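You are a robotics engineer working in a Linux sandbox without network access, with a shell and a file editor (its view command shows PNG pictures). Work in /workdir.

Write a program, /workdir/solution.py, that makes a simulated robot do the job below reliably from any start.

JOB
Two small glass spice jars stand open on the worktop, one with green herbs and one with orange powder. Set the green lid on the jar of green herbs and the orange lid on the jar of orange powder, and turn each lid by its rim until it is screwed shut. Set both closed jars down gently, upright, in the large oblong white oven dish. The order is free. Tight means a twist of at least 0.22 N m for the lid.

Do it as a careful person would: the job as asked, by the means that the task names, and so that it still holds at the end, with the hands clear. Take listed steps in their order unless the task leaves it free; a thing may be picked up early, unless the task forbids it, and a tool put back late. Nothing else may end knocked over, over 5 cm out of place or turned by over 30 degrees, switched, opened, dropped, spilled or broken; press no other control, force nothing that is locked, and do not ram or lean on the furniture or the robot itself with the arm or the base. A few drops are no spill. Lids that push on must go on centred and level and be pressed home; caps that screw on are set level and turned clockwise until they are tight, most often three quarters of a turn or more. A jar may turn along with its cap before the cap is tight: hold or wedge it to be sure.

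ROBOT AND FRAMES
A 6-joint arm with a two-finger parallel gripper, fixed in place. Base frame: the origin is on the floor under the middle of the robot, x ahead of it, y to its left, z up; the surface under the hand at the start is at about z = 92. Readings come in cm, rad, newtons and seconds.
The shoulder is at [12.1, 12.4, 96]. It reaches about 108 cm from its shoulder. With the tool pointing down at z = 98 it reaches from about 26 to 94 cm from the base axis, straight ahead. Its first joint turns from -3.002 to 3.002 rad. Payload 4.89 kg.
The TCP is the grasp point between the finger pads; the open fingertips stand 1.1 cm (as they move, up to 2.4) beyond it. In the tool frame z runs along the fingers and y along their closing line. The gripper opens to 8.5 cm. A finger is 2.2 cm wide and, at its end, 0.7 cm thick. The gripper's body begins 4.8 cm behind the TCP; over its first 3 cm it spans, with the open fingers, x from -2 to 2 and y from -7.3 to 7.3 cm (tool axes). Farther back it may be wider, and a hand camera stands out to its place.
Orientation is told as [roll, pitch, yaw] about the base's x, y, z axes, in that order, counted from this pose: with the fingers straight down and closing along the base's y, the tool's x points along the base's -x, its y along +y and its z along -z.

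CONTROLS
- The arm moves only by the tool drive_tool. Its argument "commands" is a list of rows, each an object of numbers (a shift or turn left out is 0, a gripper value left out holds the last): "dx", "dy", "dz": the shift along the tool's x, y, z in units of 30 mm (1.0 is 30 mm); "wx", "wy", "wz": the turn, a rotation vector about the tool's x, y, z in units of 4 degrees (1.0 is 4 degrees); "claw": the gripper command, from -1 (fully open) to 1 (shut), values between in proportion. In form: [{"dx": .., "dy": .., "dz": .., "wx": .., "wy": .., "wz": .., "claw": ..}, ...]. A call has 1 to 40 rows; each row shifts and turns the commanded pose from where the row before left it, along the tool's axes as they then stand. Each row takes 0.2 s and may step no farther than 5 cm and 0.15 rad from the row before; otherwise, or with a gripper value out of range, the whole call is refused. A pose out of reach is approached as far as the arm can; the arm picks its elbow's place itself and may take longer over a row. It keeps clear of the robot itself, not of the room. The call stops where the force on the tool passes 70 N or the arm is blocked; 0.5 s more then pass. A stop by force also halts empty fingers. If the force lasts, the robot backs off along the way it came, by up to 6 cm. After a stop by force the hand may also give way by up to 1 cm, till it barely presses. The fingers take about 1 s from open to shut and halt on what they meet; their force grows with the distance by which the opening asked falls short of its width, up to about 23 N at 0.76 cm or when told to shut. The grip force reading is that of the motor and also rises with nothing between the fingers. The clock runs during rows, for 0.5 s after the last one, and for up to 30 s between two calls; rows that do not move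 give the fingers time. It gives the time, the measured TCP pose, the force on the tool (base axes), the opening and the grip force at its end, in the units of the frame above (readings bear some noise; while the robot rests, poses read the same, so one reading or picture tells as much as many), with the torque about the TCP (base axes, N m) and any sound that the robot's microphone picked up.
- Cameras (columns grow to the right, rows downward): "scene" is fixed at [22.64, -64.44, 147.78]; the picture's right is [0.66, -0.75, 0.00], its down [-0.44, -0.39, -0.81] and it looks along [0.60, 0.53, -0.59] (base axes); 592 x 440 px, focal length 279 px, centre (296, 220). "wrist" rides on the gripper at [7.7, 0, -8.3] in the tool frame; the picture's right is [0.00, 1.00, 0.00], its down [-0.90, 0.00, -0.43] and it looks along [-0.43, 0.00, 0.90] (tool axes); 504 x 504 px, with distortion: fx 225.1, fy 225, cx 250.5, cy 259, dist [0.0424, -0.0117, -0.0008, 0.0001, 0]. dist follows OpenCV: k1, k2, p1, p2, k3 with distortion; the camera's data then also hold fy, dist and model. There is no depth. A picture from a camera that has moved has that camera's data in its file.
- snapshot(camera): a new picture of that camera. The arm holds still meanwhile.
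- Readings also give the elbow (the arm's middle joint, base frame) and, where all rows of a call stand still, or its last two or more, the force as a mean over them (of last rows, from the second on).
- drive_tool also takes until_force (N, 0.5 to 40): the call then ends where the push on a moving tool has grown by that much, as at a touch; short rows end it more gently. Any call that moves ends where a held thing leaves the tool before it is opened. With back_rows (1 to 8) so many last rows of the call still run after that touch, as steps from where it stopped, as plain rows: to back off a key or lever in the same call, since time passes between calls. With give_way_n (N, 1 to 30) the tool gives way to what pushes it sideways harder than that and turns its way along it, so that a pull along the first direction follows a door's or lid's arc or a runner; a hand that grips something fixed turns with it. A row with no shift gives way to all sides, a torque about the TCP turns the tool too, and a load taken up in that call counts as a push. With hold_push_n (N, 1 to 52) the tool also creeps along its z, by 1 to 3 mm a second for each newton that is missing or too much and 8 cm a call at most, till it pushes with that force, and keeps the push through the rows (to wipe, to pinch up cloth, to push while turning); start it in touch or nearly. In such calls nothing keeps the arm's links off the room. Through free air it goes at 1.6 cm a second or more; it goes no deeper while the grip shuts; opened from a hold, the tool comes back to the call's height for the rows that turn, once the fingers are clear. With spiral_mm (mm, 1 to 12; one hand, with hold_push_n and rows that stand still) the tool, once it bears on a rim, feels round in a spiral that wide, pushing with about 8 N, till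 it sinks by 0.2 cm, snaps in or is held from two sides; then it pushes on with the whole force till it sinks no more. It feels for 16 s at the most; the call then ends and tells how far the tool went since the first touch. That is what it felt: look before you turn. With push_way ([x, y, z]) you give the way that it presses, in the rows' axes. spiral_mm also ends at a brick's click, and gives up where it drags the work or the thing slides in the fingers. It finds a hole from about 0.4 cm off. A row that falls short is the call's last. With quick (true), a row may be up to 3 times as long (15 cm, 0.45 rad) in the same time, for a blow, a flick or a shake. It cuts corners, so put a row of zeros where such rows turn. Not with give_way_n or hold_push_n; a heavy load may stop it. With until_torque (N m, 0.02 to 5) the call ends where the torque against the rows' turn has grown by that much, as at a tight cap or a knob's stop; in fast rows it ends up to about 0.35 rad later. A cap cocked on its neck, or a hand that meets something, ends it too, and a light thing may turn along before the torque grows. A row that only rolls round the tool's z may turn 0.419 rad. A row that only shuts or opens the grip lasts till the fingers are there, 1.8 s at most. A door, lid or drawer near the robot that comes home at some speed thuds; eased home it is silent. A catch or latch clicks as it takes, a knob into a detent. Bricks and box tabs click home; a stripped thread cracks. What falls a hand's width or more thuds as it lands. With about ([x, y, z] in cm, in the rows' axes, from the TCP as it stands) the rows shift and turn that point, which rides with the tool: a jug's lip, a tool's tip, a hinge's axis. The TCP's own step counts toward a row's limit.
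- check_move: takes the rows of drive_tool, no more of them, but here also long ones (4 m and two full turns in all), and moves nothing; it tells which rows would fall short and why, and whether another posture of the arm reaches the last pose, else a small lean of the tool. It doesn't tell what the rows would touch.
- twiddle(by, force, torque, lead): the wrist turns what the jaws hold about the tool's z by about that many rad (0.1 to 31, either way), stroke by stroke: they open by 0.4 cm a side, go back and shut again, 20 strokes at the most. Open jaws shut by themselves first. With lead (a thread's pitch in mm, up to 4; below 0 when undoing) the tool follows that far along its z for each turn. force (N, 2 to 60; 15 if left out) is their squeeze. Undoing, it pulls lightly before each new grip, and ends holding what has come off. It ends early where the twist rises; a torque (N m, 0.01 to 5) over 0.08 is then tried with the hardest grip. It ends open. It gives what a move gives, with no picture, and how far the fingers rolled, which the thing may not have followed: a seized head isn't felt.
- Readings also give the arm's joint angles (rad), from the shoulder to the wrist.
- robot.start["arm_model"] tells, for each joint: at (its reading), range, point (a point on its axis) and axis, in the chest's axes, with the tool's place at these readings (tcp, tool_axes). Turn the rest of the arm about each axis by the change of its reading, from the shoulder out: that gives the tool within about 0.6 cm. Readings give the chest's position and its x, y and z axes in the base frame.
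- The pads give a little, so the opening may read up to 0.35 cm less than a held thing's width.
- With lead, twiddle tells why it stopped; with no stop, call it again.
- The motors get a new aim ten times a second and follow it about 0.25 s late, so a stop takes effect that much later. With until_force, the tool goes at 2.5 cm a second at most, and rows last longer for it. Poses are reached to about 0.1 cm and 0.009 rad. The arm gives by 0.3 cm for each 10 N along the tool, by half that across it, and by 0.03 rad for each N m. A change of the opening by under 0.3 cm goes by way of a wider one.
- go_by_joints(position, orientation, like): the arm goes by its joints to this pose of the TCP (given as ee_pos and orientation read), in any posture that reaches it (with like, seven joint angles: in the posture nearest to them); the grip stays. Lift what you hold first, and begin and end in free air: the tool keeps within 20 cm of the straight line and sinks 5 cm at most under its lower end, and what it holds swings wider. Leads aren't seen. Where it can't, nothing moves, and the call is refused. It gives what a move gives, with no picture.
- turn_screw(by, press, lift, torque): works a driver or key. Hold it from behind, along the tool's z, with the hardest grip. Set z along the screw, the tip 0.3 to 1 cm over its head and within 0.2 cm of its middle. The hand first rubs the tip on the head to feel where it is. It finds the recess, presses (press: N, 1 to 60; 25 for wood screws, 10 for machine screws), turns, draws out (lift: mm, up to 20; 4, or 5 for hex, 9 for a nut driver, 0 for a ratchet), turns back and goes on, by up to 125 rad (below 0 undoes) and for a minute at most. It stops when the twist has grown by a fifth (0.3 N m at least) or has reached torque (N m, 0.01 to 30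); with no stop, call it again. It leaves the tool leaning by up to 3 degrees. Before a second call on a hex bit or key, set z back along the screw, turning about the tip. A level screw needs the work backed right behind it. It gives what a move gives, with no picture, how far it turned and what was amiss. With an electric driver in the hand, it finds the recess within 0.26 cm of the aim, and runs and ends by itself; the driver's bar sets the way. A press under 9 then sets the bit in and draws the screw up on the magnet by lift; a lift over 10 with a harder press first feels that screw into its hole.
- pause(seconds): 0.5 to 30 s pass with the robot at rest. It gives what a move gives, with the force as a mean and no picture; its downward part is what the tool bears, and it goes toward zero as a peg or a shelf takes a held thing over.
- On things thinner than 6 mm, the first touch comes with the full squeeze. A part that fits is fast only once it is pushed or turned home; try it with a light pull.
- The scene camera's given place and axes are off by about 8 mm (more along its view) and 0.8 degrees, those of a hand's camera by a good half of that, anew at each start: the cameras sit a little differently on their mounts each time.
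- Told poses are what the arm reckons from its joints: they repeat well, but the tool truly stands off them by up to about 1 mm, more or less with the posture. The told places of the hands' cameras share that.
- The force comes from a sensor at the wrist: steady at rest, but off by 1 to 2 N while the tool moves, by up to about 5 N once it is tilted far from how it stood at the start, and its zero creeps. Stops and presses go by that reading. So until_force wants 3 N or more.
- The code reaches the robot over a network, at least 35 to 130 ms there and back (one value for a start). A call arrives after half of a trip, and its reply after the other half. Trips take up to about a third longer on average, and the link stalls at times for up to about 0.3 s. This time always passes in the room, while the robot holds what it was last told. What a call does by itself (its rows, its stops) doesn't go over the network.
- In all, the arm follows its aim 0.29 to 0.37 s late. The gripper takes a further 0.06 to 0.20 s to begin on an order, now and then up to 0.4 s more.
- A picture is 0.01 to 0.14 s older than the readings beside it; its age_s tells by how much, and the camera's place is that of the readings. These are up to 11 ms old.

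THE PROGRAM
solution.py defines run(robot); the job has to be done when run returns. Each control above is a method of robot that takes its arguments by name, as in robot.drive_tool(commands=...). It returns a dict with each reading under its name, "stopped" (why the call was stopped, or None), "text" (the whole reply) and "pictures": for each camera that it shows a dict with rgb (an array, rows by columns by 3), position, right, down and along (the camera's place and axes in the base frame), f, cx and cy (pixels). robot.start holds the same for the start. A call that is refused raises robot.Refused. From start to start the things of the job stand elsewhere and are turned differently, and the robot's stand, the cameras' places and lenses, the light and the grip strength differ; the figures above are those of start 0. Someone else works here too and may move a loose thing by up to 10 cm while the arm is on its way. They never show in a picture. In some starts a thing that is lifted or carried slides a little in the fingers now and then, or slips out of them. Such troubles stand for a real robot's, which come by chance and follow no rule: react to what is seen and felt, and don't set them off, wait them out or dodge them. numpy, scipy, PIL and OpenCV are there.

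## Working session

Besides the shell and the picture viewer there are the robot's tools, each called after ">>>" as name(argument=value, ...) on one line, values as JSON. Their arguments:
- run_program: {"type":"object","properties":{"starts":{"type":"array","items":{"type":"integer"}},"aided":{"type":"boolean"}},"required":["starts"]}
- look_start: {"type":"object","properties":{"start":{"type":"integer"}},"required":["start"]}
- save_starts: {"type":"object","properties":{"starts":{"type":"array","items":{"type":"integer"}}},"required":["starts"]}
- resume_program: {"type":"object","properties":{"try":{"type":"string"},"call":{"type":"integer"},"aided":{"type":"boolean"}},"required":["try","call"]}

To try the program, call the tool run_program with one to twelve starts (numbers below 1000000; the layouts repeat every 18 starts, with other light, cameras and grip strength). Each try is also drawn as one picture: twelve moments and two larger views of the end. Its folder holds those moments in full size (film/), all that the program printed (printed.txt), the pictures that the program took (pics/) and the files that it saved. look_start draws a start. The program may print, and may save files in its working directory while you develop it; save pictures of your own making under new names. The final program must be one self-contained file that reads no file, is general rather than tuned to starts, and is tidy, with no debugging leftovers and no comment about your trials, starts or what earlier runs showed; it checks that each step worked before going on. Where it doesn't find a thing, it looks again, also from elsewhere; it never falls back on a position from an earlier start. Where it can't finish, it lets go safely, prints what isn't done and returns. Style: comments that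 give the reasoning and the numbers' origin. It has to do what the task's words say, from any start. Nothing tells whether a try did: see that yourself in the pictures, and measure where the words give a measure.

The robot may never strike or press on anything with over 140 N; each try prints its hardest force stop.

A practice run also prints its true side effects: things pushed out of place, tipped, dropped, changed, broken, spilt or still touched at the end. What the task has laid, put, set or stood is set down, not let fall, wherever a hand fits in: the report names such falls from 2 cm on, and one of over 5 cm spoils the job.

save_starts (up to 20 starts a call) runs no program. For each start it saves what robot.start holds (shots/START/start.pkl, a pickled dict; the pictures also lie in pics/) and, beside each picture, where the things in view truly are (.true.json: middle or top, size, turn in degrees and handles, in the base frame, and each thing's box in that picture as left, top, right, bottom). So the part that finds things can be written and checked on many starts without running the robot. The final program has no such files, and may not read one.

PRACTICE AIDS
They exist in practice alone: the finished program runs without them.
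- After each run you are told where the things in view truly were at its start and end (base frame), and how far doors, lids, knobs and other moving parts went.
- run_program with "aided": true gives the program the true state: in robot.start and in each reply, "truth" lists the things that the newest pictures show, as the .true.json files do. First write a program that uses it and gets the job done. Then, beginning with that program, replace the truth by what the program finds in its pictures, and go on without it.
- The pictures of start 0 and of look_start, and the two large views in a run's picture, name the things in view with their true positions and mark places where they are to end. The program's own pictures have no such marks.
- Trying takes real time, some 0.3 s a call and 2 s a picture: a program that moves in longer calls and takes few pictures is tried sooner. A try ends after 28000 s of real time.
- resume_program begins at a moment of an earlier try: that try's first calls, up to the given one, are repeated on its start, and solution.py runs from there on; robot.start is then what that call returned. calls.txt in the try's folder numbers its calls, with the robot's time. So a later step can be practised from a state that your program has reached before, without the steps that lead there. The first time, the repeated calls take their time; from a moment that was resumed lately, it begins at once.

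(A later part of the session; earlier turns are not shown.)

```bash
cd /workdir && grep -n "STATE\|> tighten\|> brace\|> cap\|> run_down" runs/087_start306/log.txt | cut -c1-150; grep "hold_pu" runs/087_start306/log.txt | awk '{ if ($2==2||$2==8||$2==10) print }' | cut -c1-190 | tail -60
```

```text
26: STATE 22
28: > cap <jar of orange powder [74.64 -2.42 97.  ] ax[0. 0. 1.]>
91: > run_down <jar of orange powder [74.86 -2.29 97.2 ] ax[0. 0. 1.]>
97: > tighten <jar of orange powder [74.86 -2.35 97.2 ] ax[0. 0. 1.]> [[1.10,23,2],[1.25,23,2],[1.30,23,2]] [1.35,6,10]
148: STATE 112
153: > brace <jar of orange powder [75.46 -2.5  97.2 ] ax[0. 0. 1.]>
218:  > tighten <jar of orange powder [ 71.28 -32.48  97.2 ] ax[0. 0. 1.]> [[1.30,23,2],[1.40,23,2],[1.35,12,8]] [1.15,6,10] [-0.55 -0.84  0.  ]
244:  > tighten <jar of orange powder [ 71.21 -33.12  97.2 ] ax[0. 0. 1.]> [[1.30,23,2],[1.40,23,2],[1.35,12,8]] [1.15,6,10] [-0.55 -0.84  0.  ]
272:  > tighten <jar of orange powder [ 71.19 -33.58  97.2 ] ax[0. 0. 1.]> [[1.30,23,2],[1.40,23,2],[1.35,12,8]] [1.15,6,10] [-0.55 -0.84  0.  ]
313: STATE 236
379: STATE 275
382: > cap <jar of green herbs [ 80.93 -14.29  97.  ] ax[0. 0. 1.]>
445: > run_down <jar of green herbs [ 81.3  -13.99  97.2 ] ax[0. 0. 1.]>
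451: > tighten <jar of green herbs [ 81.28 -14.06  97.2 ] ax[0. 0. 1.]> [[1.10,23,2],[1.25,23,2],[1.30,23,2]] [1.35,6,10]
500: STATE 364
504: > brace <jar of green herbs [ 81.52 -14.18  97.2 ] ax[0. 0. 1.]>
569:  > tighten <jar of green herbs [ 69.83 -33.11  97.2 ] ax[0. 0. 1.]> [[1.30,23,2],[1.40,23,2],[1.35,12,8]] [1.15,6,10] [-0.53 -0.85  0.  ]
604:  > tighten <jar of green herbs [ 69.51 -34.07  97.2 ] ax[0. 0. 1.]> [[1.30,23,2],[1.40,23,2],[1.35,12,8]] [1.15,6,10] [-0.53 -0.85  0.  ]
653:  > tighten <jar of green herbs [ 69.57 -34.84  97.2 ] ax[0. 0. 1.]> [[1.30,23,2],[1.40,23,2],[1.35,12,8]] [1.15,6,10] [-0.53 -0.85  0.  ]
695:  > tighten <jar of green herbs [ 69.81 -34.74  97.2 ] ax[0. 0. 1.]> [[1.30,23,2],[1.40,23,2],[1.35,12,8]] [1.15,6,10] [-0.53 -0.85  0.  ]
744:  > tighten <jar of green herbs [ 69.7  -34.89  97.2 ] ax[0. 0. 1.]> [[1.30,23,2],[1.40,23,2],[1.35,12,8]] [1.15,6,10] [-0.53 -0.85  0.  ]
799: STATE 603
865: STATE 642
886: STATE 651
  #70 2 hold_pu=23.21 t 118.8 75.0 -2.39 102.71 o 0.007 0.011 -2.821 F 1.3 -1.3 16.3 M 0.16 -0.07 0.1 op 3.9 20.7 j6 2.59 
  #78 2 hold_pu=25.75 t 138.0 75.08 -2.4 102.7 o -0.003 -0.002 0.768 F -1.5 -0.6 18.5 M 0.13 -0.06 0.12 op 3.84 20.3 j6 -0.997 
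  #86 2 hold_pu=25.87 t 150.9 75.12 -2.45 102.67 o 0.0 -0.005 0.772 F -1.3 -0.7 17.2 M 0.09 -0.05 0.09 op 3.9 20.8 j6 -1.004 
  #94 2 hold_pu=28.14 t 163.9 75.13 -2.49 102.27 o -0.009 0.004 0.77 F -1.2 -1.3 18.5 M 0.09 0.15 0.12 op 3.87 19.2 j6 -0.997 
  #100 2 hold_pu=30.16 t 173.5 75.23 -2.47 102.27 o -0.007 -0.001 0.771 F -1.2 -1.3 19.1 M 0.13 0.0 0.14 op 3.87 20.2 j6 -1.002 
  #106 10 hold_pu=26.60 until_t=0.24 t 185.8 75.34 -2.48 101.67 o -0.002 -0.01 0.529 F -1.8 0.4 26.3 M 0.04 0.1 0.14 op 3.84 19.6 j6 -0.761 
  #112 10 hold_pu=27.68 until_t=0.26 t 198.9 75.46 -2.5 101.75 o -0.003 -0.014 0.531 F -0.6 0.1 26.2 M 0.26 0.01 0.21 op 3.84 20.4 j6 -0.763 
   #157 2 hold_pu=26.65 t 267.8 71.31 -32.56 103.12 o -0.01 0.005 1.185 F 4.7 0.7 18.8 M 0.1 -0.13 0.2 op 3.9 21.0 j6 -1.831 
   #159 2 hold_pu=29.40 t 270.5 71.08 -32.76 101.88 o -0.003 -0.002 0.375 F 1.0 0.3 18.7 M 0.14 0.06 0.12 op 3.87 19.9 j6 -1.026 
   #165 8 hold_pu=28.89 t 280.3 71.24 -32.78 101.76 o 0.003 -0.019 -0.517 F 5.6 2.0 21.1 M 0.18 -0.13 0.17 op 3.87 20.0 j6 -0.136 
   #171 2 hold_pu=29.87 t 291.8 71.08 -33.07 102.06 o -0.002 0.002 0.353 F 0.5 0.2 22.9 M 0.13 -0.05 0.15 op 3.84 20.9 j6 -1.007 
   #177 10 hold_pu=24.38 until_t=0.22 t 301.1 71.21 -33.12 102.99 o -0.011 -0.012 0.96 F -1.1 0.9 2.3 M 0.12 0.03 0.0 op 3.87 21.0 j6 -1.62 STOP3: torque grew by 
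   #179 2 hold_pu=27.30 t 303.8 71.3 -33.21 102.62 o -0.007 -0.028 0.166 F 3.4 3.0 22.4 M 0.29 -0.15 0.14 op 3.87 21.3 j6 -0.826 
   #187 2 hold_pu=29.54 t 317.2 71.21 -33.26 102.35 o -0.003 -0.004 0.353 F 1.2 1.8 19.9 M 0.25 -0.11 0.16 op 3.84 20.6 j6 -1.007 
   #195 8 hold_pu=28.49 t 330.7 71.34 -33.32 101.69 o 0.005 -0.019 -0.517 F 6.3 3.0 23.8 M -0.07 -0.16 0.12 op 3.84 20.5 j6 -0.141 
   #201 2 hold_pu=30.16 t 341.7 71.19 -33.58 101.88 o -0.004 0.0 0.347 F 0.4 1.7 19.0 M 0.27 -0.08 0.14 op 3.87 20.4 j6 -1.005 
   #207 2 hold_pu=27.30 t 351.5 71.11 -33.64 102.44 o 0.002 -0.008 0.338 F 1.3 1.0 18.0 M 0.1 0.02 0.12 op 3.84 18.6 j6 -1.004 
   #215 2 hold_pu=28.70 t 364.7 71.15 -33.78 102.56 o -0.004 -0.007 0.342 F 0.2 1.4 22.4 M 0.16 -0.1 0.11 op 3.87 20.5 j6 -1.005 
   #223 8 hold_pu=27.68 t 378.8 71.26 -33.82 101.7 o 0.004 -0.017 -0.522 F 6.7 1.5 25.2 M 0.12 -0.21 0.23 op 3.84 19.6 j6 -0.141 
   #229 2 hold_pu=29.87 t 390.4 71.02 -34.15 101.84 o -0.003 0.005 0.34 F -0.5 -0.4 18.4 M 0.15 0.02 0.12 op 3.87 19.4 j6 -1.007 
  #324 2 hold_pu=23.10 t 550.1 81.36 -13.99 102.94 o -0.003 0.014 3.117 F 0.2 -0.5 19.9 M 0.19 -0.08 0.14 op 3.84 20.8 j6 2.805 
  #330 2 hold_pu=26.00 t 565.4 81.26 -14.04 102.69 o 0.0 0.0 0.646 F -1.1 -1.1 20.9 M 0.28 -0.04 0.15 op 3.87 20.4 j6 -1.005 
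  #338 2 hold_pu=27.30 t 578.2 81.18 -14.1 102.22 o -0.007 -0.003 0.645 F 2.2 -1.5 17.5 M -0.03 0.06 0.09 op 3.87 20.1 j6 -1.007 
  #344 2 hold_pu=28.98 t 587.2 81.23 -14.1 102.38 o -0.005 -0.003 0.644 F 0.0 -0.6 21.1 M 0.22 -0.05 0.15 op 3.84 20.7 j6 -1.005 
  #352 2 hold_pu=31.18 t 599.6 81.26 -14.04 102.01 o -0.007 -0.003 0.646 F 1.0 -2.3 17.6 M 0.23 0.03 0.07 op 3.87 20.5 j6 -1.005 
  #358 10 hold_pu=27.95 until_t=0.25 t 612.3 81.31 -14.07 101.51 o 0.0 -0.005 0.398 F -1.4 -0.5 25.6 M 0.21 0.11 0.21 op 3.9 20.9 j6 -0.759 
  #364 10 hold_pu=27.81 until_t=0.17 t 623.9 81.52 -14.18 102.16 o -0.012 0.0 0.978 F -0.6 -1.9 0.2 M 0.19 -0.09 -0.01 op 3.87 20.7 j6 -1.337 STOP6: torque grew by 
   #408 2 hold_pu=27.17 t 691.2 69.94 -33.28 102.97 o -0.009 0.004 1.169 F 5.1 -0.1 23.0 M 0.21 -0.07 0.18 op 3.87 20.7 j6 -1.836 
   #410 2 hold_pu=28.98 t 693.9 69.72 -33.45 102.35 o -0.011 0.002 0.358 F 2.3 -0.6 23.8 M 0.22 0.03 0.16 op 3.84 20.0 j6 -1.026 
   #418 8 hold_pu=29.03 t 707.8 69.76 -33.53 101.67 o 0.0 -0.014 -0.534 F 2.0 1.0 27.5 M 0.26 -0.26 0.17 op 3.87 20.9 j6 -0.138 
   #424 2 hold_pu=30.60 t 719.0 69.66 -33.63 102.16 o -0.009 -0.002 0.333 F 1.7 0.3 24.4 M 0.32 0.0 0.21 op 3.84 20.2 j6 -1.007 
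   #430 10 hold_pu=23.57 until_t=0.26 t 731.7 69.69 -33.78 101.7 o 0.0 -0.012 0.089 F 4.4 2.7 21.7 M 0.45 -0.2 0.13 op 3.84 19.4 j6 -0.766 
   #436 10 hold_pu=23.57 until_t=0.26 t 744.8 69.51 -34.07 101.82 o -0.002 -0.002 0.086 F 5.2 4.8 18.1 M 0.39 -0.17 0.19 op 3.87 19.4 j6 -0.764 
   #442 2 hold_pu=26.52 t 754.6 69.44 -34.32 102.74 o -0.005 -0.007 0.323 F 3.1 3.2 22.7 M 0.31 -0.15 0.18 op 3.84 20.7 j6 -1.007 
   #450 2 hold_pu=28.56 t 767.5 69.45 -34.35 102.37 o -0.005 -0.007 0.33 F 1.4 0.7 21.0 M 0.3 -0.12 0.2 op 3.87 18.9 j6 -1.014 
   #458 8 hold_pu=27.81 t 781.1 69.62 -34.46 101.67 o 0.0 -0.024 -0.548 F 6.7 1.3 25.4 M 0.07 -0.17 0.17 op 3.84 20.5 j6 -0.136 
   #466 2 hold_pu=29.87 t 796.3 69.61 -34.59 101.88 o -0.009 -0.01 0.319 F 0.5 -0.8 18.8 M 0.25 -0.02 0.15 op 3.87 18.6 j6 -1.005 
   #472 10 hold_pu=24.27 until_t=0.26 t 809.4 69.63 -34.78 101.87 o -0.002 -0.001 0.075 F 4.4 3.0 22.7 M 0.35 -0.08 0.09 op 3.87 20.1 j6 -0.761 
   #478 10 hold_pu=24.27 until_t=0.26 t 821.9 69.57 -34.84 102.41 o -0.003 -0.007 0.077 F 2.1 2.4 23.5 M 0.31 -0.1 0.16 op 3.84 20.9 j6 -0.763 
   #486 2 hold_pu=26.91 t 835.1 69.6 -34.81 102.59 o -0.007 -0.007 0.319 F 0.1 0.3 21.3 M 0.33 -0.03 0.09 op 3.84 21.0 j6 -1.007 
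   #494 2 hold_pu=29.12 t 847.7 69.63 -34.76 102.2 o -0.005 -0.005 0.314 F 2.6 -0.1 20.1 M 0.3 -0.07 0.18 op 3.87 21.5 j6 -1.0 
   #500 8 hold_pu=27.81 t 858.4 69.78 -34.67 101.62 o 0.0 -0.016 -0.546 F 3.7 0.5 22.4 M 0.22 -0.05 0.19 op 3.84 20.6 j6 -0.138 
   #506 2 hold_pu=30.16 t 869.7 69.57 -34.85 101.83 o -0.002 0.003 0.316 F 1.8 1.0 19.4 M 0.28 -0.07 0.13 op 3.84 18.4 j6 -1.002 
   #512 10 hold_pu=23.23 until_t=0.24 t 882.1 69.66 -34.8 102.85 o 0.0 -0.005 0.072 F 1.4 1.7 22.0 M 0.23 -0.13 0.13 op 3.87 20.6 j6 -0.759 
   #514 10 hold_pu=23.69 until_t=0.23 t 887.6 69.81 -34.74 102.0 o 0.005 -0.01 -0.977 F 6.5 1.0 19.5 M 0.15 -0.02 0.12 op 3.87 20.3 j6 0.293 
   #520 2 hold_pu=26.91 t 899.9 69.54 -34.91 102.41 o 0.0 0.0 0.317 F 0.8 0.4 22.8 M 0.25 -0.02 0.17 op 3.84 19.6 j6 -1.005 
   #528 2 hold_pu=29.40 t 912.8 69.53 -34.92 102.31 o -0.005 -0.009 0.316 F 0.6 -0.5 21.9 M 0.22 0.02 0.14 op 3.87 20.6 j6 -1.005 
   #536 8 hold_pu=28.21 t 926.9 69.65 -34.85 101.75 o -0.002 -0.012 -0.553 F 1.9 -0.9 25.1 M 0.4 -0.09 0.23 op 3.84 20.2 j6 -0.133 
   #542 2 hold_pu=30.60 t 938.4 69.56 -34.9 101.74 o 0.0 0.0 0.318 F 1.4 0.0 16.5 M 0.21 0.17 0.11 op 3.87 20.8 j6 -1.005 
   #548 10 hold_pu=24.03 until_t=0.25 t 951.2 69.62 -34.93 102.45 o -0.004 -0.005 0.077 F 1.5 1.0 21.9 M 0.19 0.0 0.12 op 3.84 21.1 j6 -0.764 
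   #556 10 hold_pu=23.80 until_t=0.26 t 968.3 69.7 -34.89 102.2 o -0.005 -0.002 0.072 F -0.8 0.1 22.0 M 0.25 0.01 0.16 op 3.87 19.5 j6 -0.757 
   #562 2 hold_pu=26.91 t 978.3 69.71 -34.9 102.63 o -0.005 -0.005 0.32 F 0.4 -0.7 21.2 M 0.24 0.22 0.13 op 3.87 20.1 j6 -1.007 
   #570 2 hold_pu=29.26 t 990.8 69.72 -34.9 102.08 o -0.006 -0.004 0.318 F 0.3 -1.9 18.6 M 0.13 0.11 0.13 op 3.87 20.6 j6 -1.004 
   #576 8 hold_pu=28.21 t 1001.1 69.73 -34.9 101.8 o 0.002 -0.004 -0.558 F 1.3 0.0 23.2 M 0.31 0.18 0.15 op 3.84 20.8 j6 -0.129 
   #582 2 hold_pu=29.72 t 1012.5 69.72 -34.89 101.93 o -0.003 -0.002 0.321 F 0.2 -1.6 19.0 M 0.05 0.06 0.15 op 3.87 19.6 j6 -1.007 
   #588 10 hold_pu=24.15 until_t=0.26 t 1024.2 69.72 -34.96 102.18 o -0.003 -0.012 0.082 F -0.3 -1.5 21.7 M 0.14 0.09 0.13 op 3.84 21.2 j6 -0.77 
   #594 10 hold_pu=23.92 until_t=0.26 t 1036.9 69.82 -34.97 102.34 o -0.011 -0.011 0.073 F 0.5 0.4 21.4 M 0.33 0.03 0.09 op 3.84 19.0 j6 -0.759 
```

```bash
cd /workdir && n=$(grep -n "has fallen over" runs/087_start307/log.txt | head -1 | cut -d: -f1); sed -n "$((n-75)),$((n+3))p" runs/087_start307/log.txt | cut -c1-190
```

```text
   > pick <jar of orange powder [ 61.87 -10.98  97.2 ] ax[0. 0. 1.]>
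    = plan_grasp <jar of orange powder [ 61.87 -10.98  97.2 ] ax[0. 0. 1.]> -> P([ 61.87 -10.98  99.1 ] y0.37 l0.00)
    > find <jar of orange powder [ 61.87 -10.98  97.2 ] ax[0. 0. 1.]> 0.37
     #118 2 t 206.1 69.02 -7.96 107.17 o -0.002 0.003 0.37 F -0.9 -0.7 0.0 M 0.09 -0.12 0.0 op 6.69 0.0 j6 -0.707 
     #119 snap 15
      = fit_lid [V15] orange lid [ 61.78 -10.98 101.5 ] [0. 0. 1.] a2 -> [[ 61.73 -10.89 101.5 ],[0. 0. 1.],0.21]
     = pinpoint V15 <jar of orange powder [ 61.87 -10.98  97.2 ] ax[0. 0. 1.]> -> [[ 61.73 -10.89 101.5 ],True]
    = plan_grasp <jar of orange powder [ 61.73 -10.89  97.2 ] ax[0. 0. 1.]> -> P([ 61.73 -10.89  99.1 ] y0.37 l0.00)
    #120 2 t 207.7 61.72 -10.92 107.19 o -0.002 0.0 0.37 F -0.2 -0.2 -0.5 M 0.03 -0.02 0.02 op 6.69 0.1 j6 -0.801 
    #121 3 until_f=6.00 t 209.1 61.75 -10.85 105.86 o -0.002 0.002 0.37 F -0.9 -0.6 -0.2 M 0.08 -0.13 0.01 op 6.69 0.0 j6 -0.798 
    #122 snap 16
     = fit_lid [V16] orange lid [ 61.77 -10.92 101.5 ] [0. 0. 1.] a2 -> [[ 61.61 -10.97 101.5 ],[0. 0. 1.],0.86]
    = pinpoint V16 <jar of orange powder [ 61.73 -10.89  97.2 ] ax[0. 0. 1.]> -> [[ 61.61 -10.97 101.5 ],True]
    #123 14 until_f=6.00 t 213.0 61.78 -10.85 99.16 o 0.007 0.003 0.37 F -0.4 -0.3 -0.3 M 0.04 -0.04 0.01 op 6.69 0.0 j6 -0.801 
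     #124 1 t 214.0 61.65 -10.87 99.7 o 0.0 -0.007 0.37 F 0.0 -0.2 -0.4 M 0.04 0.01 -0.01 op 6.69 0.0 j6 -0.803 
     #125 3 t 215.6 61.78 -10.91 99.13 o -0.002 0.004 0.37 F -0.5 -0.4 -0.3 M 0.05 -0.06 0.02 op 6.69 0.1 j6 -0.799 
     #126 4 t 217.2 61.78 -10.91 99.14 o -0.002 0.002 0.37 F -0.4 -0.5 -0.3 M 0.07 -0.04 0.02 op 6.69 0.0 j6 -0.799 
     #127 1 t 218.2 61.72 -10.84 99.64 o -0.002 0.002 0.37 F -0.5 -0.4 -0.6 M 0.06 -0.05 -0.01 op 6.69 0.0 j6 -0.798 
     #128 2 t 219.4 61.71 -10.94 99.1 o -0.002 0.004 0.37 F -0.5 -0.5 0.0 M 0.07 -0.06 0.02 op 6.69 0.2 j6 -0.801 
     #129 4 t 221.0 61.72 -10.94 99.1 o -0.002 0.002 0.37 F -0.5 -0.3 0.0 M 0.05 -0.05 0.02 op 6.69 0.0 j6 -0.801 
     #130 1 t 222.1 61.72 -10.93 99.74 o 0.005 -0.005 0.375 F -0.4 -0.5 -0.3 M 0.07 -0.05 -0.01 op 6.69 0.0 j6 -0.81 
     #131 3 t 223.5 61.7 -10.9 99.08 o -0.004 0.004 0.368 F -0.1 0.1 -0.1 M -0.01 0.0 0.01 op 6.69 0.0 j6 -0.798 
     #132 4 t 225.1 61.7 -10.89 99.11 o -0.002 0.002 0.37 F -0.5 -0.6 -0.2 M 0.09 -0.05 0.01 op 6.69 0.0 j6 -0.799 
    = weigh  -> 0.18
    #133 1 t 227.4 61.7 -10.91 99.13 o -0.002 0.002 0.37 F -0.5 -0.6 -0.4 M 0.09 -0.06 0.01 op 4.17 22.8 j6 -0.799 
      #134 3 t 228.9 61.75 -10.88 101.67 o -0.004 0.002 0.37 F -0.7 -0.3 -2.2 M 0.04 -0.09 0.0 op 4.17 22.6 j6 -0.799 
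      #135 2 t 230.1 61.78 -10.87 101.09 o 0.007 -0.005 0.37 F -0.3 -0.4 -1.7 M 0.05 -0.03 0.01 op 4.17 22.6 j6 -0.805 
      #136 4 t 231.9 61.77 -10.87 101.08 o 0.007 -0.005 0.37 F -0.5 -0.3 -1.7 M 0.04 -0.06 0.02 op 4.17 22.9 j6 -0.805 
     = weigh 1 -> 1.61
    = bears_jar 0.18 True -> True
   < pick True
   = plan_put [[ 55.1  -13.95  92.  ],[ 56.92 -14.78  92.  ],[ 53.27 -13.13  92.  ]] -> P([ 55.08 -13.98  99.13] y1.06 l0.00)
   #137 3 t 233.7 61.76 -10.84 107.62 o -0.002 -0.007 0.37 F -1.0 -0.4 -2.1 M 0.05 -0.13 0.0 op 4.17 22.5 j6 -0.801 
   #138 6 t 235.7 55.07 -13.99 107.67 o 0.002 0.007 1.061 F -0.4 0.2 -1.4 M -0.03 -0.04 0.01 op 4.17 22.6 j6 -1.6 
   #139 snap 17
   = fit_lid [V] orange lid [ 55.1  -13.94 110.04] [0.   0.01 1.  ] a2 -> [[ 54.89 -14.06 110.04],[0.   0.01 1.  ],1.43]
   = fit_lid [V] orange lid [ 55.1  -13.94 110.04] [0.   0.01 1.  ] a2 -> [[ 55.06 -13.92 109.86],[0.   0.01 1.  ],1.28]
   = fit_lid [V] orange lid [ 55.1  -13.94 110.04] [0.   0.01 1.  ] a3 -> [[ 55.03 -13.95 109.9 ],[0.   0.01 1.  ],1.13]
     rim [ 0.97 25.  ]
   > put [[ 55.1  -13.95  92.  ],[ 53.27 -13.13  92.  ],[ 56.92 -14.78  92.  ]]
    = plan_put [[ 55.1  -13.95  92.  ],[ 53.27 -13.13  92.  ],[ 56.92 -14.78  92.  ]] -> P([ 55.15 -13.98  99.27] y1.06 l0.00)
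    #140 1 t 237.5 55.18 -13.92 107.69 o -0.002 0.0 1.061 F -0.4 -0.5 -1.2 M 0.07 -0.03 0.01 op 4.17 22.7 j6 -1.602 
    #141 12 until_f=6.00 t 240.7 55.06 -14.06 101.78 o 0.005 -0.005 1.061 F -0.5 -0.2 -1.0 M 0.04 -0.05 0.03 op 4.17 22.7 j6 -1.607 
    #142 40 until_f=4.00 t 245.5 55.11 -14.03 99.13 o -0.002 0.0 1.052 F -1.1 -0.1 0.7 M 0.06 -0.08 0.01 op 4.17 22.4 j6 -1.597 STOP21: force on tool 
    #143 33 until_f=4.00 t 246.8 55.1 -14.03 99.13 o -0.002 0.0 1.052 F -0.7 -0.3 0.6 M 0.08 -0.08 0.02 op 4.17 22.7 j6 -1.597 STOP3: force on tool c
    #144 1 t 248.5 55.1 -14.03 99.14 o -0.002 0.0 1.052 F -0.6 -0.1 0.1 M 0.01 -0.07 0.02 op 6.72 0.1 j6 -1.597 
    #145 5 t 250.3 55.07 -14.02 105.84 o -0.002 0.0 1.061 F -0.5 -0.7 -0.7 M 0.09 -0.06 0.0 op 6.72 0.0 j6 -1.606 
  > grip_lid <jar of orange powder [ 55.05 -14.    97.2 ] ax[0. 0. 1.]> 2.06
   #146 1 t 252.0 55.08 -14.02 105.83 o -0.002 0.0 1.061 F -0.6 -0.4 -0.9 M 0.06 -0.07 -0.01 op 6.36 0.1 j6 -1.606 
   > find <jar of orange powder [ 55.05 -14.    97.2 ] ax[0. 0. 1.]> 2.06
    #147 1 t 253.0 55.08 -14.0 107.21 o -0.002 0.0 1.061 F -0.1 -0.4 -0.8 M 0.06 0.0 -0.02 op 6.36 0.1 j6 -1.606 
    #148 9 t 255.6 51.29 -7.19 107.2 o -0.002 0.0 2.061 F -1.0 -0.6 -0.5 M 0.09 -0.14 0.01 op 6.36 0.3 j6 -2.515 
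    #149 snap 18
    = pinpoint V18 <jar of orange powder [ 55.05 -14.    97.2 ] ax[0. 0. 1.]> -> [None,False]
    > search <jar of orange powder [ 55.05 -14.    97.2 ] ax[0. 0. 1.]>
     #150 3 t 257.3 51.36 -7.2 118.08 o 0.005 -0.005 2.061 F -0.5 -0.8 -0.2 M 0.13 -0.05 -0.01 op 6.36 0.0 j6 -2.513 
     #151 5 t 259.1 55.06 -14.05 117.98 o 0.0 -0.002 1.557 F -0.7 -0.3 -0.3 M 0.03 -0.07 0.0 op 6.36 0.2 j6 -2.103 
     #152 snap 19
       rim [ 0.95 50.  ]
     #153 18 t 263.8 55.04 -14.04 117.99 o -0.005 0.004 -0.538 F -0.2 -0.5 -0.4 M 0.07 -0.02 0.01 op 6.36 0.1 j6 -0.005 
     #154 snap 20
       rim [ 0.77 67.65]
     #155 18 t 268.4 55.09 -14.04 117.99 o 0.005 0.004 -2.644 F -0.6 -0.1 -0.1 M 0.02 -0.06 0.01 op 6.36 0.0 j6 2.1 
     #156 snap 21
       rim [ 0.7  72.03]
     > locate [V19,V20,V21] <jar of orange powder [ 55.05 -14.    97.2 ] ax[0. 0. 1.]>
      = fit_lid [V19,V20,V21] orange lid [ 55.21 -13.75  95.12] [0. 0. 1.] a3 0.50 -> [[ 55.12 -13.73 100.07],[-0.22  0.11  0.97],1.31]
      = fit_lid [V19,V20,V21] orange lid [ 55.12 -13.73 100.07] [0.26 0.53 0.81] a3 -> [[ 55.22 -13.78 100.57],[0.26 0.53 0.81],1.32]
     < locate True
    #157 40 t 278.1 51.21 -7.01 117.94 o 0.0 0.0 2.061 F -0.4 -1.0 0.0 M 0.15 -0.06 0.01 op 6.36 0.0 j6 -2.513 
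    #158 3 t 279.5 51.21 -6.94 107.31 o 0.0 0.0 2.061 F -0.6 -0.6 0.3 M 0.08 -0.07 0.02 op 6.36 0.1 j6 -2.512 
    #159 snap 22
      rim [ 1.   20.03]
     = fit_lid [V22] orange lid [ 55.02 -13.98 100.93] [0.26 0.53 0.81] a2 -> [[ 55.12 -13.84 100.93],[0.26 0.53 0.81],1.01]
    = pinpoint V22 <jar of orange powder [ 54.1  -16.07  97.46] ax[0.26 0.53 0.81]> -> [[ 55.12 -13.84 100.93],True]
 PRINT Trying again: the jar of orange powder has fallen over.
 STATE 159
 #160 1 t 281.5 51.2 -6.94 107.28 o -0.002 0.002 2.061 F -0.3 -0.4 0.4 M 0.06 -0.03 0.02 op 6.75 0.1 j6 -2.512 
 > take_stock <jar of orange powder [ 54.01 -16.13  97.46] ax[0.26 0.53 0.81]>
```

```bash
cd /workdir && for s in 300 301 302 303 304 305 306 307 308 309 310 311; do echo "== $s"; grep "hold_pu" runs/087_start$s/log.txt | awk '{ if ($2==2) printf "%s/G%s:z%s,M%s  ", substr($3,9), $(NF-2), $8, $20 }' | cut -c1-330; echo; done
```

```text
== 300
40.48/G35.8:z103.06,M0.27  42.00/G36.6:z102.78,M0.34  42.00/G36.7:z103.06,M0.31  42.00/G36.8:z103.03,M0.34  42.00/G36.8:z103.0,M0.32  40.92/G37.5:z103.12,M0.29  42.00/G35.9:z102.84,M0.33  42.00/G36.0:z102.81,M0.32  42.00/G36.0:z102.77,M0.33  42.00/G36.9:z103.16,M0.34  

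== 301
30.14/G27.8:z103.13,M0.18  35.12/G27.8:z102.6,M0.18  36.40/G27.9:z102.81,M0.22  39.06/G27.5:z102.54,M0.27  40.31/G26.2:z102.0,M0.21  36.27/G27.1:z103.09,M0.25  37.94/G27.8:z103.05,M0.17  40.31/G27.9:z102.44,M0.28  30.69/G27.7:z103.07,M0.19  34.88/G27.8:z102.71,M0.18  36.66/G28.4:z103.12,M0.26  39.76/G27.7:z102.66,M0.25  40.16/G2

== 302
31.35/G28.4:z103.12,M0.23  36.25/G28.8:z102.89,M0.26  37.44/G29.0:z102.8,M0.27  40.32/G28.3:z102.45,M0.26  40.89/G28.2:z102.81,M0.24  36.79/G28.2:z102.71,M0.22  39.06/G27.9:z102.78,M0.27  41.90/G28.8:z102.44,M0.28  31.57/G28.5:z102.97,M0.21  35.62/G27.8:z102.65,M0.2  37.70/G28.5:z102.98,M0.23  39.90/G29.0:z102.79,M0.29  41.18/G2

== 303
42.00/G40.9:z103.08,M0.33  42.00/G41.8:z102.9,M0.33  42.00/G41.7:z102.87,M0.32  42.00/G41.9:z102.85,M0.31  42.00/G42.2:z102.85,M0.32  42.00/G40.4:z103.01,M0.31  42.00/G40.2:z102.94,M0.3  42.00/G40.0:z102.88,M0.31  42.00/G39.4:z102.81,M0.24  42.00/G39.6:z102.76,M0.31  

== 304
40.92/G38.0:z103.12,M0.3  42.00/G38.5:z103.27,M0.32  42.00/G38.1:z103.27,M0.27  42.00/G38.2:z103.25,M0.31  42.00/G37.8:z103.24,M0.28  42.00/G38.8:z103.12,M0.28  42.00/G38.9:z103.21,M0.3  42.00/G38.6:z103.19,M0.28  42.00/G38.5:z103.17,M0.3  42.00/G38.8:z103.12,M0.23  

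== 305
42.00/G39.3:z103.11,M0.32  42.00/G37.5:z102.86,M0.37  42.00/G37.6:z102.85,M0.35  42.00/G37.6:z102.84,M0.33  42.00/G37.8:z102.82,M0.35  42.00/G38.4:z103.08,M0.32  42.00/G38.3:z103.18,M0.3  42.00/G37.4:z103.13,M0.32  42.00/G37.5:z103.07,M0.33  42.00/G37.1:z103.04,M0.27  

== 306
23.21/G20.7:z102.71,M0.1  25.75/G20.3:z102.7,M0.12  25.87/G20.8:z102.67,M0.09  28.14/G19.2:z102.27,M0.12  30.16/G20.2:z102.27,M0.14  26.65/G21.0:z103.12,M0.2  29.40/G19.9:z101.88,M0.12  29.87/G20.9:z102.06,M0.15  27.30/G21.3:z102.62,M0.14  29.54/G20.6:z102.35,M0.16  30.16/G20.4:z101.88,M0.14  27.30/G18.6:z102.44,M0.12  28.70/G20

== 307
24.75/G22.5:z103.11,M0.19  28.88/G22.5:z102.95,M0.25  29.25/G23.3:z102.84,M0.22  32.62/G23.1:z102.6,M0.25  32.77/G23.0:z102.81,M0.23  29.51/G22.6:z103.1,M0.24  31.64/G23.0:z103.07,M0.32  32.91/G23.3:z102.9,M0.22  30.29/G22.6:z102.89,M0.29  31.64/G22.5:z103.06,M0.26  34.07/G22.7:z102.63,M0.29  28.99/G22.3:z103.13,M0.26  31.22/G22

== 308
42.00/G40.9:z102.93,M0.28  42.00/G40.7:z103.04,M0.27  42.00/G40.5:z102.98,M0.28  42.00/G40.9:z102.96,M0.31  42.00/G40.6:z102.93,M0.29  42.00/G40.7:z102.99,M0.31  42.00/G41.0:z102.94,M0.3  42.00/G40.9:z102.88,M0.28  42.00/G40.9:z102.8,M0.3  42.00/G40.5:z103.12,M0.25  

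== 309
42.00/G43.9:z103.13,M0.29  42.00/G43.6:z102.92,M0.28  42.00/G43.8:z102.87,M0.29  42.00/G44.0:z102.8,M0.31  42.00/G43.9:z103.14,M0.34  42.00/G43.9:z103.13,M0.27  42.00/G44.2:z102.97,M0.34  42.00/G44.4:z102.95,M0.28  42.00/G44.1:z102.91,M0.3  42.00/G43.7:z102.89,M0.36  

== 310
32.56/G29.1:z103.03,M0.27  37.25/G29.9:z102.51,M0.2  38.48/G30.1:z102.49,M0.25  42.00/G29.9:z102.42,M0.26  42.00/G29.3:z101.99,M0.22  39.00/G29.5:z102.45,M0.2  41.02/G29.9:z102.23,M0.24  42.00/G30.4:z101.76,M0.21  33.00/G29.4:z103.02,M0.22  36.62/G30.4:z102.74,M0.26  38.74/G29.3:z102.59,M0.28  42.00/G29.7:z101.93,M0.29  41.90/G2

== 311
24.97/G23.3:z103.13,M0.2  28.38/G23.0:z102.94,M0.22  29.90/G22.4:z102.92,M0.23  31.36/G23.0:z102.89,M0.24  33.35/G22.1:z102.84,M0.17  28.60/G22.8:z103.12,M0.24  31.92/G23.0:z103.1,M0.26  32.62/G22.7:z102.93,M0.24  29.51/G22.1:z102.88,M0.28  31.22/G22.1:z102.83,M0.23  32.62/G22.9:z102.88,M0.21  29.77/G22.8:z102.84,M0.22  31.92/G2
```

```bash
cd /workdir && sed -n 88,148p runs/087_start306/log.txt | cut -c1-170; ls runs/087_start307/pics | sed -n 15,30p
```

```text
  #62 20 until_f=4.00 t 103.0 74.84 -2.27 103.39 o -0.005 0.0 2.375 F 0.0 -0.2 -0.9 M 0.01 0.02 0.01 op 3.9 21.0 j6 -2.606 STOP7: force on tool c
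  #63 17 until_f=4.00 t 104.3 74.88 -2.24 103.38 o 0.002 -0.002 2.375 F 0.0 -0.7 -0.2 M 0.11 -0.03 0.0 op 3.9 21.3 j6 -2.604 STOP3: force on tool c
  #64 1 t 105.7 74.88 -2.24 103.38 o 0.002 -0.002 2.375 F -0.2 -0.8 -0.2 M 0.1 -0.03 0.0 op 5.5 0.1 j6 -2.604 
 > run_down <jar of orange powder [74.86 -2.29 97.2 ] ax[0. 0. 1.]>
  > grip_lid <jar of orange powder [74.86 -2.29 97.2 ] ax[0. 0. 1.]> 2.37
   #65 1 t 106.6 74.77 -2.29 103.46 o 0.002 -0.002 2.375 F -0.2 -0.3 0.0 M 0.03 -0.02 -0.01 op 5.5 0.0 j6 -2.604 
   #66 1 t 108.5 74.78 -2.28 103.46 o 0.002 -0.002 2.375 F -0.2 -0.1 0.0 M 0.02 -0.04 0.0 op 3.9 20.5 j6 -2.604 
  #67 4 hold_pu=20.00 t 110.0 74.84 -2.23 103.44 o 0.0 0.005 2.377 F -0.6 0.0 19.5 M 0.18 0.09 0.0 op 3.9 20.4 j6 -2.604 
  #68 22 hold_pu=20.00 until_t=0.12 t 116.2 74.86 -2.35 103.09 o 0.009 0.001 -2.026 F 0.4 -0.6 0.6 M 0.09 0.02 0.0 op 3.9 21.1 j6 1.796 STOP19: torque grew by
 > tighten <jar of orange powder [74.86 -2.35 97.2 ] ax[0. 0. 1.]> [[1.10,23,2],[1.25,23,2],[1.30,23,2]] [1.35,6,10]
  #69 4 hold_pu=23.21 t 117.7 74.88 -2.36 103.06 o 0.012 0.002 -2.026 F -2.1 0.2 23.2 M 0.12 0.13 0.01 op 3.9 20.8 j6 1.796 
  #70 2 hold_pu=23.21 t 118.8 75.0 -2.39 102.71 o 0.007 0.011 -2.821 F 1.3 -1.3 16.3 M 0.16 -0.07 0.1 op 3.9 20.7 j6 2.59 
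  > grip_lid <jar of orange powder [75.   -2.39 97.2 ] ax[0. 0. 1.]> 1.57
   #71 1 t 120.8 75.01 -2.39 102.72 o 0.005 0.01 -2.821 F 0.5 -1.2 -0.5 M 0.17 0.08 0.0 op 3.9 8.4 j6 2.592 
   #72 4 hold_pu=18.76 t 122.3 75.07 -2.4 101.86 o 0.003 0.007 -2.82 F -1.2 -0.2 8.6 M 0.07 -0.08 0.01 op 3.87 8.2 j6 2.592 
   #73 4 hold_pu=2.00 t 123.8 75.07 -2.4 101.87 o 0.004 0.005 -2.82 F -0.9 -0.8 2.2 M 0.12 -0.14 0.02 op 3.87 7.4 j6 2.592 
   #74 1 t 125.1 75.06 -2.39 101.77 o 0.004 0.005 -2.82 F 0.2 -0.4 0.3 M 0.03 0.05 0.01 op 5.5 0.1 j6 2.592 
   #75 37 t 133.2 75.05 -2.4 103.25 o 0.0 0.0 1.567 F 0.0 -1.5 -0.2 M 0.21 0.0 0.02 op 5.5 0.1 j6 -1.798 
   #76 1 t 135.1 75.06 -2.4 103.25 o 0.0 0.0 1.565 F 0.0 -1.0 -0.5 M 0.12 -0.02 -0.02 op 3.87 20.6 j6 -1.796 
  #77 4 hold_pu=25.75 t 136.6 75.09 -2.41 103.2 o -0.01 0.002 1.565 F 0.3 1.4 24.3 M 0.04 0.02 -0.02 op 3.87 20.6 j6 -1.796 
  #78 2 hold_pu=25.75 t 138.0 75.08 -2.4 102.7 o -0.003 -0.002 0.768 F -1.5 -0.6 18.5 M 0.13 -0.06 0.12 op 3.84 20.3 j6 -0.997 
  > grip_lid <jar of orange powder [75.08 -2.4  97.2 ] ax[0. 0. 1.]> 1.57
   #79 1 t 139.9 75.06 -2.4 102.7 o -0.005 -0.002 0.766 F -0.5 -0.8 2.0 M 0.1 -0.1 0.02 op 3.84 8.3 j6 -0.995 
   #80 4 hold_pu=18.62 t 141.4 75.11 -2.38 102.03 o -0.005 -0.005 0.766 F -1.2 -0.4 10.2 M 0.08 0.03 0.04 op 3.84 8.7 j6 -0.997 
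   #81 4 hold_pu=2.00 t 142.9 75.12 -2.37 102.02 o -0.005 -0.003 0.766 F -0.5 0.0 2.3 M 0.07 -0.01 0.0 op 3.84 8.7 j6 -0.995 
   #82 1 t 144.2 75.13 -2.38 101.93 o -0.004 0.005 0.766 F -0.9 -0.8 -0.4 M 0.09 -0.12 0.0 op 5.47 0.1 j6 -0.993 
   #83 7 t 146.4 75.11 -2.43 103.2 o 0.002 -0.003 1.567 F -0.5 -0.2 -0.4 M 0.02 -0.05 -0.01 op 5.47 0.1 j6 -1.798 
   #84 1 t 148.3 75.11 -2.43 103.19 o 0.002 -0.003 1.566 F -0.9 -0.3 -0.4 M 0.02 -0.11 -0.01 op 3.87 19.9 j6 -1.798 
  #85 4 hold_pu=25.87 t 149.8 75.1 -2.42 103.15 o -0.007 -0.001 1.567 F -3.5 0.5 24.9 M 0.04 -0.06 0.02 op 3.87 20.7 j6 -1.798 
  #86 2 hold_pu=25.87 t 150.9 75.12 -2.45 102.67 o 0.0 -0.005 0.772 F -1.3 -0.7 17.2 M 0.09 -0.05 0.09 op 3.9 20.8 j6 -1.004 
  > grip_lid <jar of orange powder [75.12 -2.45 97.2 ] ax[0. 0. 1.]> 1.57
   #87 1 t 152.9 75.09 -2.44 102.68 o -0.002 -0.007 0.77 F -0.2 -0.3 -0.3 M 0.03 -0.04 -0.01 op 3.9 8.6 j6 -1.002 
   #88 4 hold_pu=19.04 t 154.4 75.13 -2.45 101.85 o -0.004 -0.009 0.77 F -0.8 -0.4 9.3 M 0.14 0.09 0.03 op 3.87 8.2 j6 -1.002 
   #89 4 hold_pu=2.00 t 155.9 75.15 -2.44 101.86 o -0.002 -0.007 0.77 F -0.7 -0.2 3.0 M 0.08 -0.03 0.02 op 3.87 8.3 j6 -1.002 
   #90 1 t 157.2 75.14 -2.42 101.76 o 0.007 -0.009 0.77 F -0.2 -0.8 -0.7 M 0.1 -0.02 0.0 op 5.5 0.1 j6 -1.004 
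   #91 7 t 159.3 75.15 -2.45 103.09 o -0.002 0.004 1.566 F 0.2 -1.0 -0.4 M 0.12 0.04 -0.02 op 5.5 0.1 j6 -1.794 
   #92 1 t 161.2 75.17 -2.44 103.17 o -0.002 0.003 1.564 F -0.6 -0.8 -0.4 M 0.13 -0.06 -0.01 op 3.87 20.1 j6 -1.794 
  #93 4 hold_pu=28.14 t 162.7 75.13 -2.47 102.73 o -0.007 0.005 1.564 F -2.3 -0.3 19.8 M 0.12 0.07 -0.02 op 3.87 20.8 j6 -1.792 
  #94 2 hold_pu=28.14 t 163.9 75.13 -2.49 102.27 o -0.009 0.004 0.77 F -1.2 -1.3 18.5 M 0.09 0.15 0.12 op 3.87 19.2 j6 -0.997 
  > grip_lid <jar of orange powder [75.13 -2.49 97.2 ] ax[0. 0. 1.]> 1.57
   #95 4 hold_pu=2.00 t 165.4 75.14 -2.51 102.28 o -0.005 0.005 0.766 F -0.2 0.3 1.8 M -0.04 -0.08 0.01 op 3.87 18.8 j6 -0.995 
   #96 1 t 166.7 75.14 -2.5 102.18 o -0.005 0.005 0.764 F -0.3 -0.2 0.5 M 0.01 -0.04 0.0 op 5.57 0.1 j6 -0.995 
   #97 7 t 168.8 75.18 -2.44 103.14 o 0.0 0.003 1.571 F -0.5 -0.6 -0.6 M 0.08 -0.07 0.01 op 5.57 0.0 j6 -1.799 
   #98 1 t 170.8 75.19 -2.45 103.19 o 0.0 0.003 1.571 F -0.2 -1.0 -1.2 M 0.12 -0.02 0.02 op 3.84 20.8 j6 -1.801 
  #99 4 hold_pu=30.16 t 172.3 75.14 -2.46 102.91 o -0.007 0.005 1.573 F -2.6 -0.7 23.9 M 0.14 0.04 0.05 op 3.84 20.8 j6 -1.801 
  #100 2 hold_pu=30.16 t 173.5 75.23 -2.47 102.27 o -0.007 -0.001 0.771 F -1.2 -1.3 19.1 M 0.13 0.0 0.14 op 3.87 20.2 j6 -1.002 
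  > grip_lid <jar of orange powder [75.23 -2.47 97.2 ] ax[0. 0. 1.]> 1.57
   #101 4 hold_pu=2.00 t 175.0 75.25 -2.47 102.28 o -0.004 0.0 0.768 F 0.3 -1.1 2.5 M 0.01 -0.13 0.0 op 3.87 19.7 j6 -0.997 
   #102 1 t 176.3 75.09 -2.46 102.19 o -0.002 0.0 0.768 F -0.1 -0.2 -0.4 M 0.01 -0.02 0.01 op 5.47 0.0 j6 -0.997 
   #103 7 t 178.4 75.26 -2.47 103.17 o 0.003 -0.002 1.574 F -0.8 -0.6 -0.7 M 0.07 -0.11 -0.02 op 5.47 0.2 j6 -1.805 
   #104 1 t 180.3 75.28 -2.46 103.17 o 0.003 -0.004 1.574 F -0.1 -0.1 -0.5 M 0.08 -0.09 0.0 op 3.9 19.7 j6 -1.805 
  #105 4 hold_pu=26.60 t 181.8 75.23 -2.46 103.1 o -0.002 0.0 1.574 F -3.8 1.4 24.4 M 0.03 0.1 0.01 op 3.9 21.3 j6 -1.805 
  #106 10 hold_pu=26.60 until_t=0.24 t 185.8 75.34 -2.48 101.67 o -0.002 -0.01 0.529 F -1.8 0.4 26.3 M 0.04 0.1 0.14 op 3.84 19.6 j6 -0.761 
  > grip_lid <jar of orange powder [75.34 -2.48 97.2 ] ax[0. 0. 1.]> 1.57
   #107 4 hold_pu=2.00 t 187.3 75.37 -2.48 101.68 o 0.0 -0.005 0.524 F 0.0 -0.3 2.5 M 0.07 -0.09 0.01 op 3.84 19.2 j6 -0.754 
   #108 1 t 188.6 75.25 -2.46 101.48 o 0.0 0.004 0.524 F 0.7 -0.6 0.1 M 0.08 0.09 0.0 op 5.47 0.1 j6 -0.752 
   #109 9 t 191.1 75.39 -2.49 103.19 o -0.002 -0.004 1.572 F 0.4 -0.5 -0.5 M 0.07 0.05 -0.02 op 5.47 0.0 j6 -1.805 
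   #110 1 t 193.0 75.4 -2.49 103.18 o -0.003 -0.004 1.572 F 0.1 -0.3 -0.2 M 0.03 0.0 0.0 op 3.87 20.5 j6 -1.805 
  #111 4 hold_pu=27.68 t 194.5 75.36 -2.49 102.68 o -0.009 -0.003 1.571 F -1.2 -0.1 18.1 M 0.03 0.0 -0.01 op 3.87 20.7 j6 -1.803 
  #112 10 hold_pu=27.68 until_t=0.26 t 198.9 75.46 -2.5 101.75 o -0.003 -0.014 0.531 F -0.6 0.1 26.2 M 0.26 0.01 0.21 op 3.84 20.4 j6 -0.763 
 STATE 112
016_wrist.json
016_wrist.png
018_wrist.json
018_wrist.png
022_wrist.json
022_wrist.png
025_wrist.json
025_wrist.png
027_wrist.json
027_wrist.png
031_wrist.json
031_wrist.png
035_wrist.json
035_wrist.png
056_wrist.json
056_wrist.png
```

```bash
cd /workdir && for s in 306 311 303 305; do echo == $s; awk '/> cap /{f=1} /> run_down/{f=0} f' runs/087_start$s/log.txt | grep "> cap\|> pick\|> fetch\|> seat\|^ *#.* op 3\.[89]" | awk '/#/{ if (p!=1) print; last=$0; p=1; next } { if (p) print last; p=0; print }END{print last}' | cut -c1-140; done
```

```text
== 306
 > cap <jar of orange powder [74.64 -2.42 97.  ] ax[0. 0. 1.]>
  > pick <orange lid [75.33  6.56 92.9 ] ax[0. 0. 1.]>
   #39 1 t 64.3 75.53 6.38 94.52 o 0.002 0.0 -2.304 F -0.1 -0.5 -0.4 M 0.06 0.0 0.0 op 3.9 20.7 j6 2.203 
     #42 4 t 68.4 75.47 6.43 96.49 o -0.007 0.002 -2.295 F -0.2 0.0 -0.4 M -0.01 -0.04 0.0 op 3.9 21.1 j6 2.192 
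  > seat <jar of orange powder [74.64 -2.42 97.  ] ax[0. 0. 1.]>
    #43 5 t 70.1 75.43 6.44 107.16 o 0.0 0.0 -2.295 F -0.2 -0.8 -0.1 M 0.09 -0.03 0.0 op 3.9 20.6 j6 2.196 
  #63 17 until_f=4.00 t 104.3 74.88 -2.24 103.38 o 0.002 -0.002 2.375 F 0.0 -0.7 -0.2 M 0.11 -0.03 0.0 op 3.9 21.3 j6 -2.604 STOP3: force on
 > cap <jar of green herbs [ 80.93 -14.29  97.  ] ax[0. 0. 1.]>
  > pick <green lid [91.67 -9.79 92.9 ] ax[0. 0. 1.]>
   #293 1 t 494.4 91.71 -9.86 94.48 o -0.004 0.003 -2.271 F 0.3 -1.9 0.3 M 0.23 0.04 -0.01 op 3.87 20.9 j6 1.998 
     #296 4 t 498.6 91.72 -9.84 96.47 o -0.002 0.004 -2.262 F 0.7 -1.7 0.6 M 0.2 0.12 0.01 op 3.87 20.8 j6 1.99 
  > seat <jar of green herbs [ 80.93 -14.29  97.  ] ax[0. 0. 1.]>
    #297 5 t 500.3 89.25 -9.48 107.22 o -0.003 0.004 -2.262 F 0.7 -1.4 -0.8 M 0.18 0.1 0.0 op 3.84 20.6 j6 1.986 
  #317 16 until_f=4.00 t 535.0 81.42 -14.01 103.28 o 0.0 -0.001 2.236 F 0.5 -0.8 0.0 M 0.05 0.06 0.02 op 3.84 20.8 j6 -2.595 STOP3: force on
== 311
 > cap <jar of orange powder [71.02 -3.72 97.  ] ax[0. 0. 1.]>
  > pick <orange lid [72.   9.4 92.9] ax[0. 0. 1.]>
   #40 1 t 68.2 72.19 10.07 94.47 o 0.003 -0.002 -2.248 F -0.1 0.0 0.0 M -0.01 -0.03 0.01 op 3.88 23.4 j6 2.199 
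     #43 4 t 72.3 72.19 10.07 96.43 o -0.001 0.005 -2.248 F 0.1 -0.6 0.0 M 0.08 0.02 0.0 op 3.88 22.9 j6 2.196 
  > seat <jar of orange powder [71.02 -3.72 97.  ] ax[0. 0. 1.]>
    #44 5 t 74.1 72.15 10.09 107.2 o -0.001 0.005 -2.248 F -0.1 -0.4 -0.1 M 0.07 -0.02 -0.01 op 3.88 22.4 j6 2.196 
  #79 16 until_f=4.00 t 131.6 71.25 -3.92 103.32 o 0.002 0.002 2.342 F 0.1 -0.2 0.4 M 0.02 -0.01 -0.01 op 3.88 23.3 j6 -2.608 STOP4: force o
 > cap <jar of green herbs [ 78.54 -10.34  97.  ] ax[0. 0. 1.]>
  > pick <green lid [88.56 -6.04 92.9 ] ax[0. 0. 1.]>
   #264 1 t 473.2 88.38 -6.16 94.4 o 0.002 0.003 -1.838 F 0.3 -0.5 -0.6 M 0.05 0.01 -0.01 op 3.88 22.7 j6 1.599 
     #267 4 t 477.6 88.4 -6.16 96.43 o 0.004 -0.005 -1.838 F 0.0 0.2 -0.6 M -0.05 -0.03 -0.01 op 3.88 23.6 j6 1.6 
  > seat <jar of green herbs [ 78.54 -10.34  97.  ] ax[0. 0. 1.]>
    #268 5 t 479.4 88.36 -6.2 107.2 o -0.005 -0.006 -1.836 F 0.2 -0.4 -0.9 M 0.03 0.02 -0.02 op 3.88 23.0 j6 1.6 
  #337 16 until_f=4.00 t 582.4 79.01 -10.23 103.27 o -0.002 -0.006 2.276 F 0.4 -0.1 0.2 M -0.04 -0.04 0.0 op 3.88 22.7 j6 -2.599 STOP4: forc
== 303
 > cap <jar of orange powder [ 74.07 -22.45  97.  ] ax[0. 0. 1.]>
  > pick <orange lid [68.66 -0.52 92.9 ] ax[0. 0. 1.]>
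   #40 1 t 67.1 68.73 -0.52 94.52 o -0.003 0.002 -2.62 F 0.0 -0.3 0.4 M 0.04 0.0 0.0 op 3.88 41.6 j6 2.395 
     #43 4 t 71.2 68.71 -0.55 96.49 o 0.005 0.0 -2.628 F 0.1 -0.3 0.9 M 0.04 0.01 0.01 op 3.88 42.3 j6 2.407 
  > seat <jar of orange powder [ 74.07 -22.45  97.  ] ax[0. 0. 1.]>
    #44 5 t 73.0 68.67 -0.54 107.16 o -0.005 0.0 -2.628 F 0.2 -0.3 0.4 M 0.04 0.03 -0.02 op 3.88 41.8 j6 2.403 
  #86 4 hold_pu=2.00 t 138.0 74.27 -22.82 102.55 o -0.002 0.003 2.096 F -0.7 0.5 0.5 M -0.11 -0.11 0.0 op 3.84 13.3 j6 -2.606 
 > cap <jar of green herbs [ 84.26 -26.06  97.  ] ax[0. 0. 1.]>
  > pick <green lid [ 85.14 -16.85  92.9 ] ax[0. 0. 1.]>
   #155 1 t 256.9 84.96 -16.83 94.48 o 0.004 -0.002 -2.37 F 0.0 0.5 -0.4 M -0.07 -0.01 0.0 op 3.93 40.1 j6 1.995 
     #158 4 t 261.2 84.95 -16.81 96.43 o 0.003 -0.002 -2.37 F 0.4 0.3 0.3 M -0.04 0.06 -0.01 op 3.93 40.8 j6 1.995 
  > seat <jar of green herbs [ 84.26 -26.06  97.  ] ax[0. 0. 1.]>
    #159 5 t 263.0 85.0 -16.77 107.19 o 0.003 -0.002 -2.37 F 0.6 1.0 0.2 M -0.13 0.09 -0.03 op 3.93 40.7 j6 1.997 
  #194 16 until_f=4.00 t 320.2 84.96 -26.41 103.29 o 0.0 0.001 2.117 F 0.3 0.4 1.4 M -0.05 -0.02 -0.01 op 3.84 38.3 j6 -2.601 STOP4: force o
== 305
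 > cap <jar of orange powder [ 77.42 -11.68  97.  ] ax[0. 0. 1.]>
  > pick <orange lid [72.04  9.36 92.9 ] ax[0. 0. 1.]>
   #39 1 t 65.9 72.17 9.88 94.48 o 0.005 -0.005 -2.649 F 0.0 0.0 0.1 M 0.02 -0.02 0.01 op 3.88 38.7 j6 2.599 
     #42 4 t 70.0 72.27 9.8 96.47 o -0.002 0.003 -2.649 F -0.3 0.0 0.2 M -0.01 -0.07 0.01 op 3.88 39.0 j6 2.594 
  > seat <jar of orange powder [ 77.42 -11.68  97.  ] ax[0. 0. 1.]>
    #43 5 t 71.8 72.23 9.84 107.26 o -0.002 0.004 -2.648 F -0.2 0.1 -0.7 M -0.02 -0.03 -0.01 op 3.88 38.6 j6 2.594 
  #64 16 until_f=4.00 t 108.0 77.71 -11.59 103.36 o 0.002 -0.003 2.255 F 0.3 -0.2 0.9 M 0.02 -0.02 -0.01 op 3.88 38.7 j6 -2.601 STOP4: force
 > cap <jar of green herbs [ 81.56 -20.05  97.  ] ax[0. 0. 1.]>
  > pick <green lid [88.52 -6.37 92.9 ] ax[0. 0. 1.]>
   #133 1 t 229.2 88.48 -6.38 94.51 o 0.0 0.0 -1.836 F -0.1 0.0 -0.4 M 0.01 -0.05 0.0 op 3.88 37.5 j6 1.595 
     #136 4 t 233.3 88.5 -6.35 96.49 o 0.002 0.002 -1.836 F 0.3 -0.2 0.0 M 0.04 0.02 -0.01 op 3.88 37.3 j6 1.597 
  > seat <jar of green herbs [ 81.56 -20.05  97.  ] ax[0. 0. 1.]>
    #137 5 t 235.1 88.5 -6.38 107.13 o 0.0 0.002 -1.836 F 0.2 0.3 -0.5 M 0.01 0.0 0.0 op 3.88 37.5 j6 1.595 
  #172 16 until_f=4.00 t 290.8 81.8 -20.02 103.34 o -0.004 0.0 2.169 F -0.4 -0.1 0.5 M -0.05 0.01 0.01 op 3.88 37.2 j6 -2.601 STOP4: force o
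```

View /workdir/runs/087_start307/pics/149_wrist.png

```text
The path /workdir/runs/087_start307/pics/149_wrist.png does not exist. Please provide a valid path.
```

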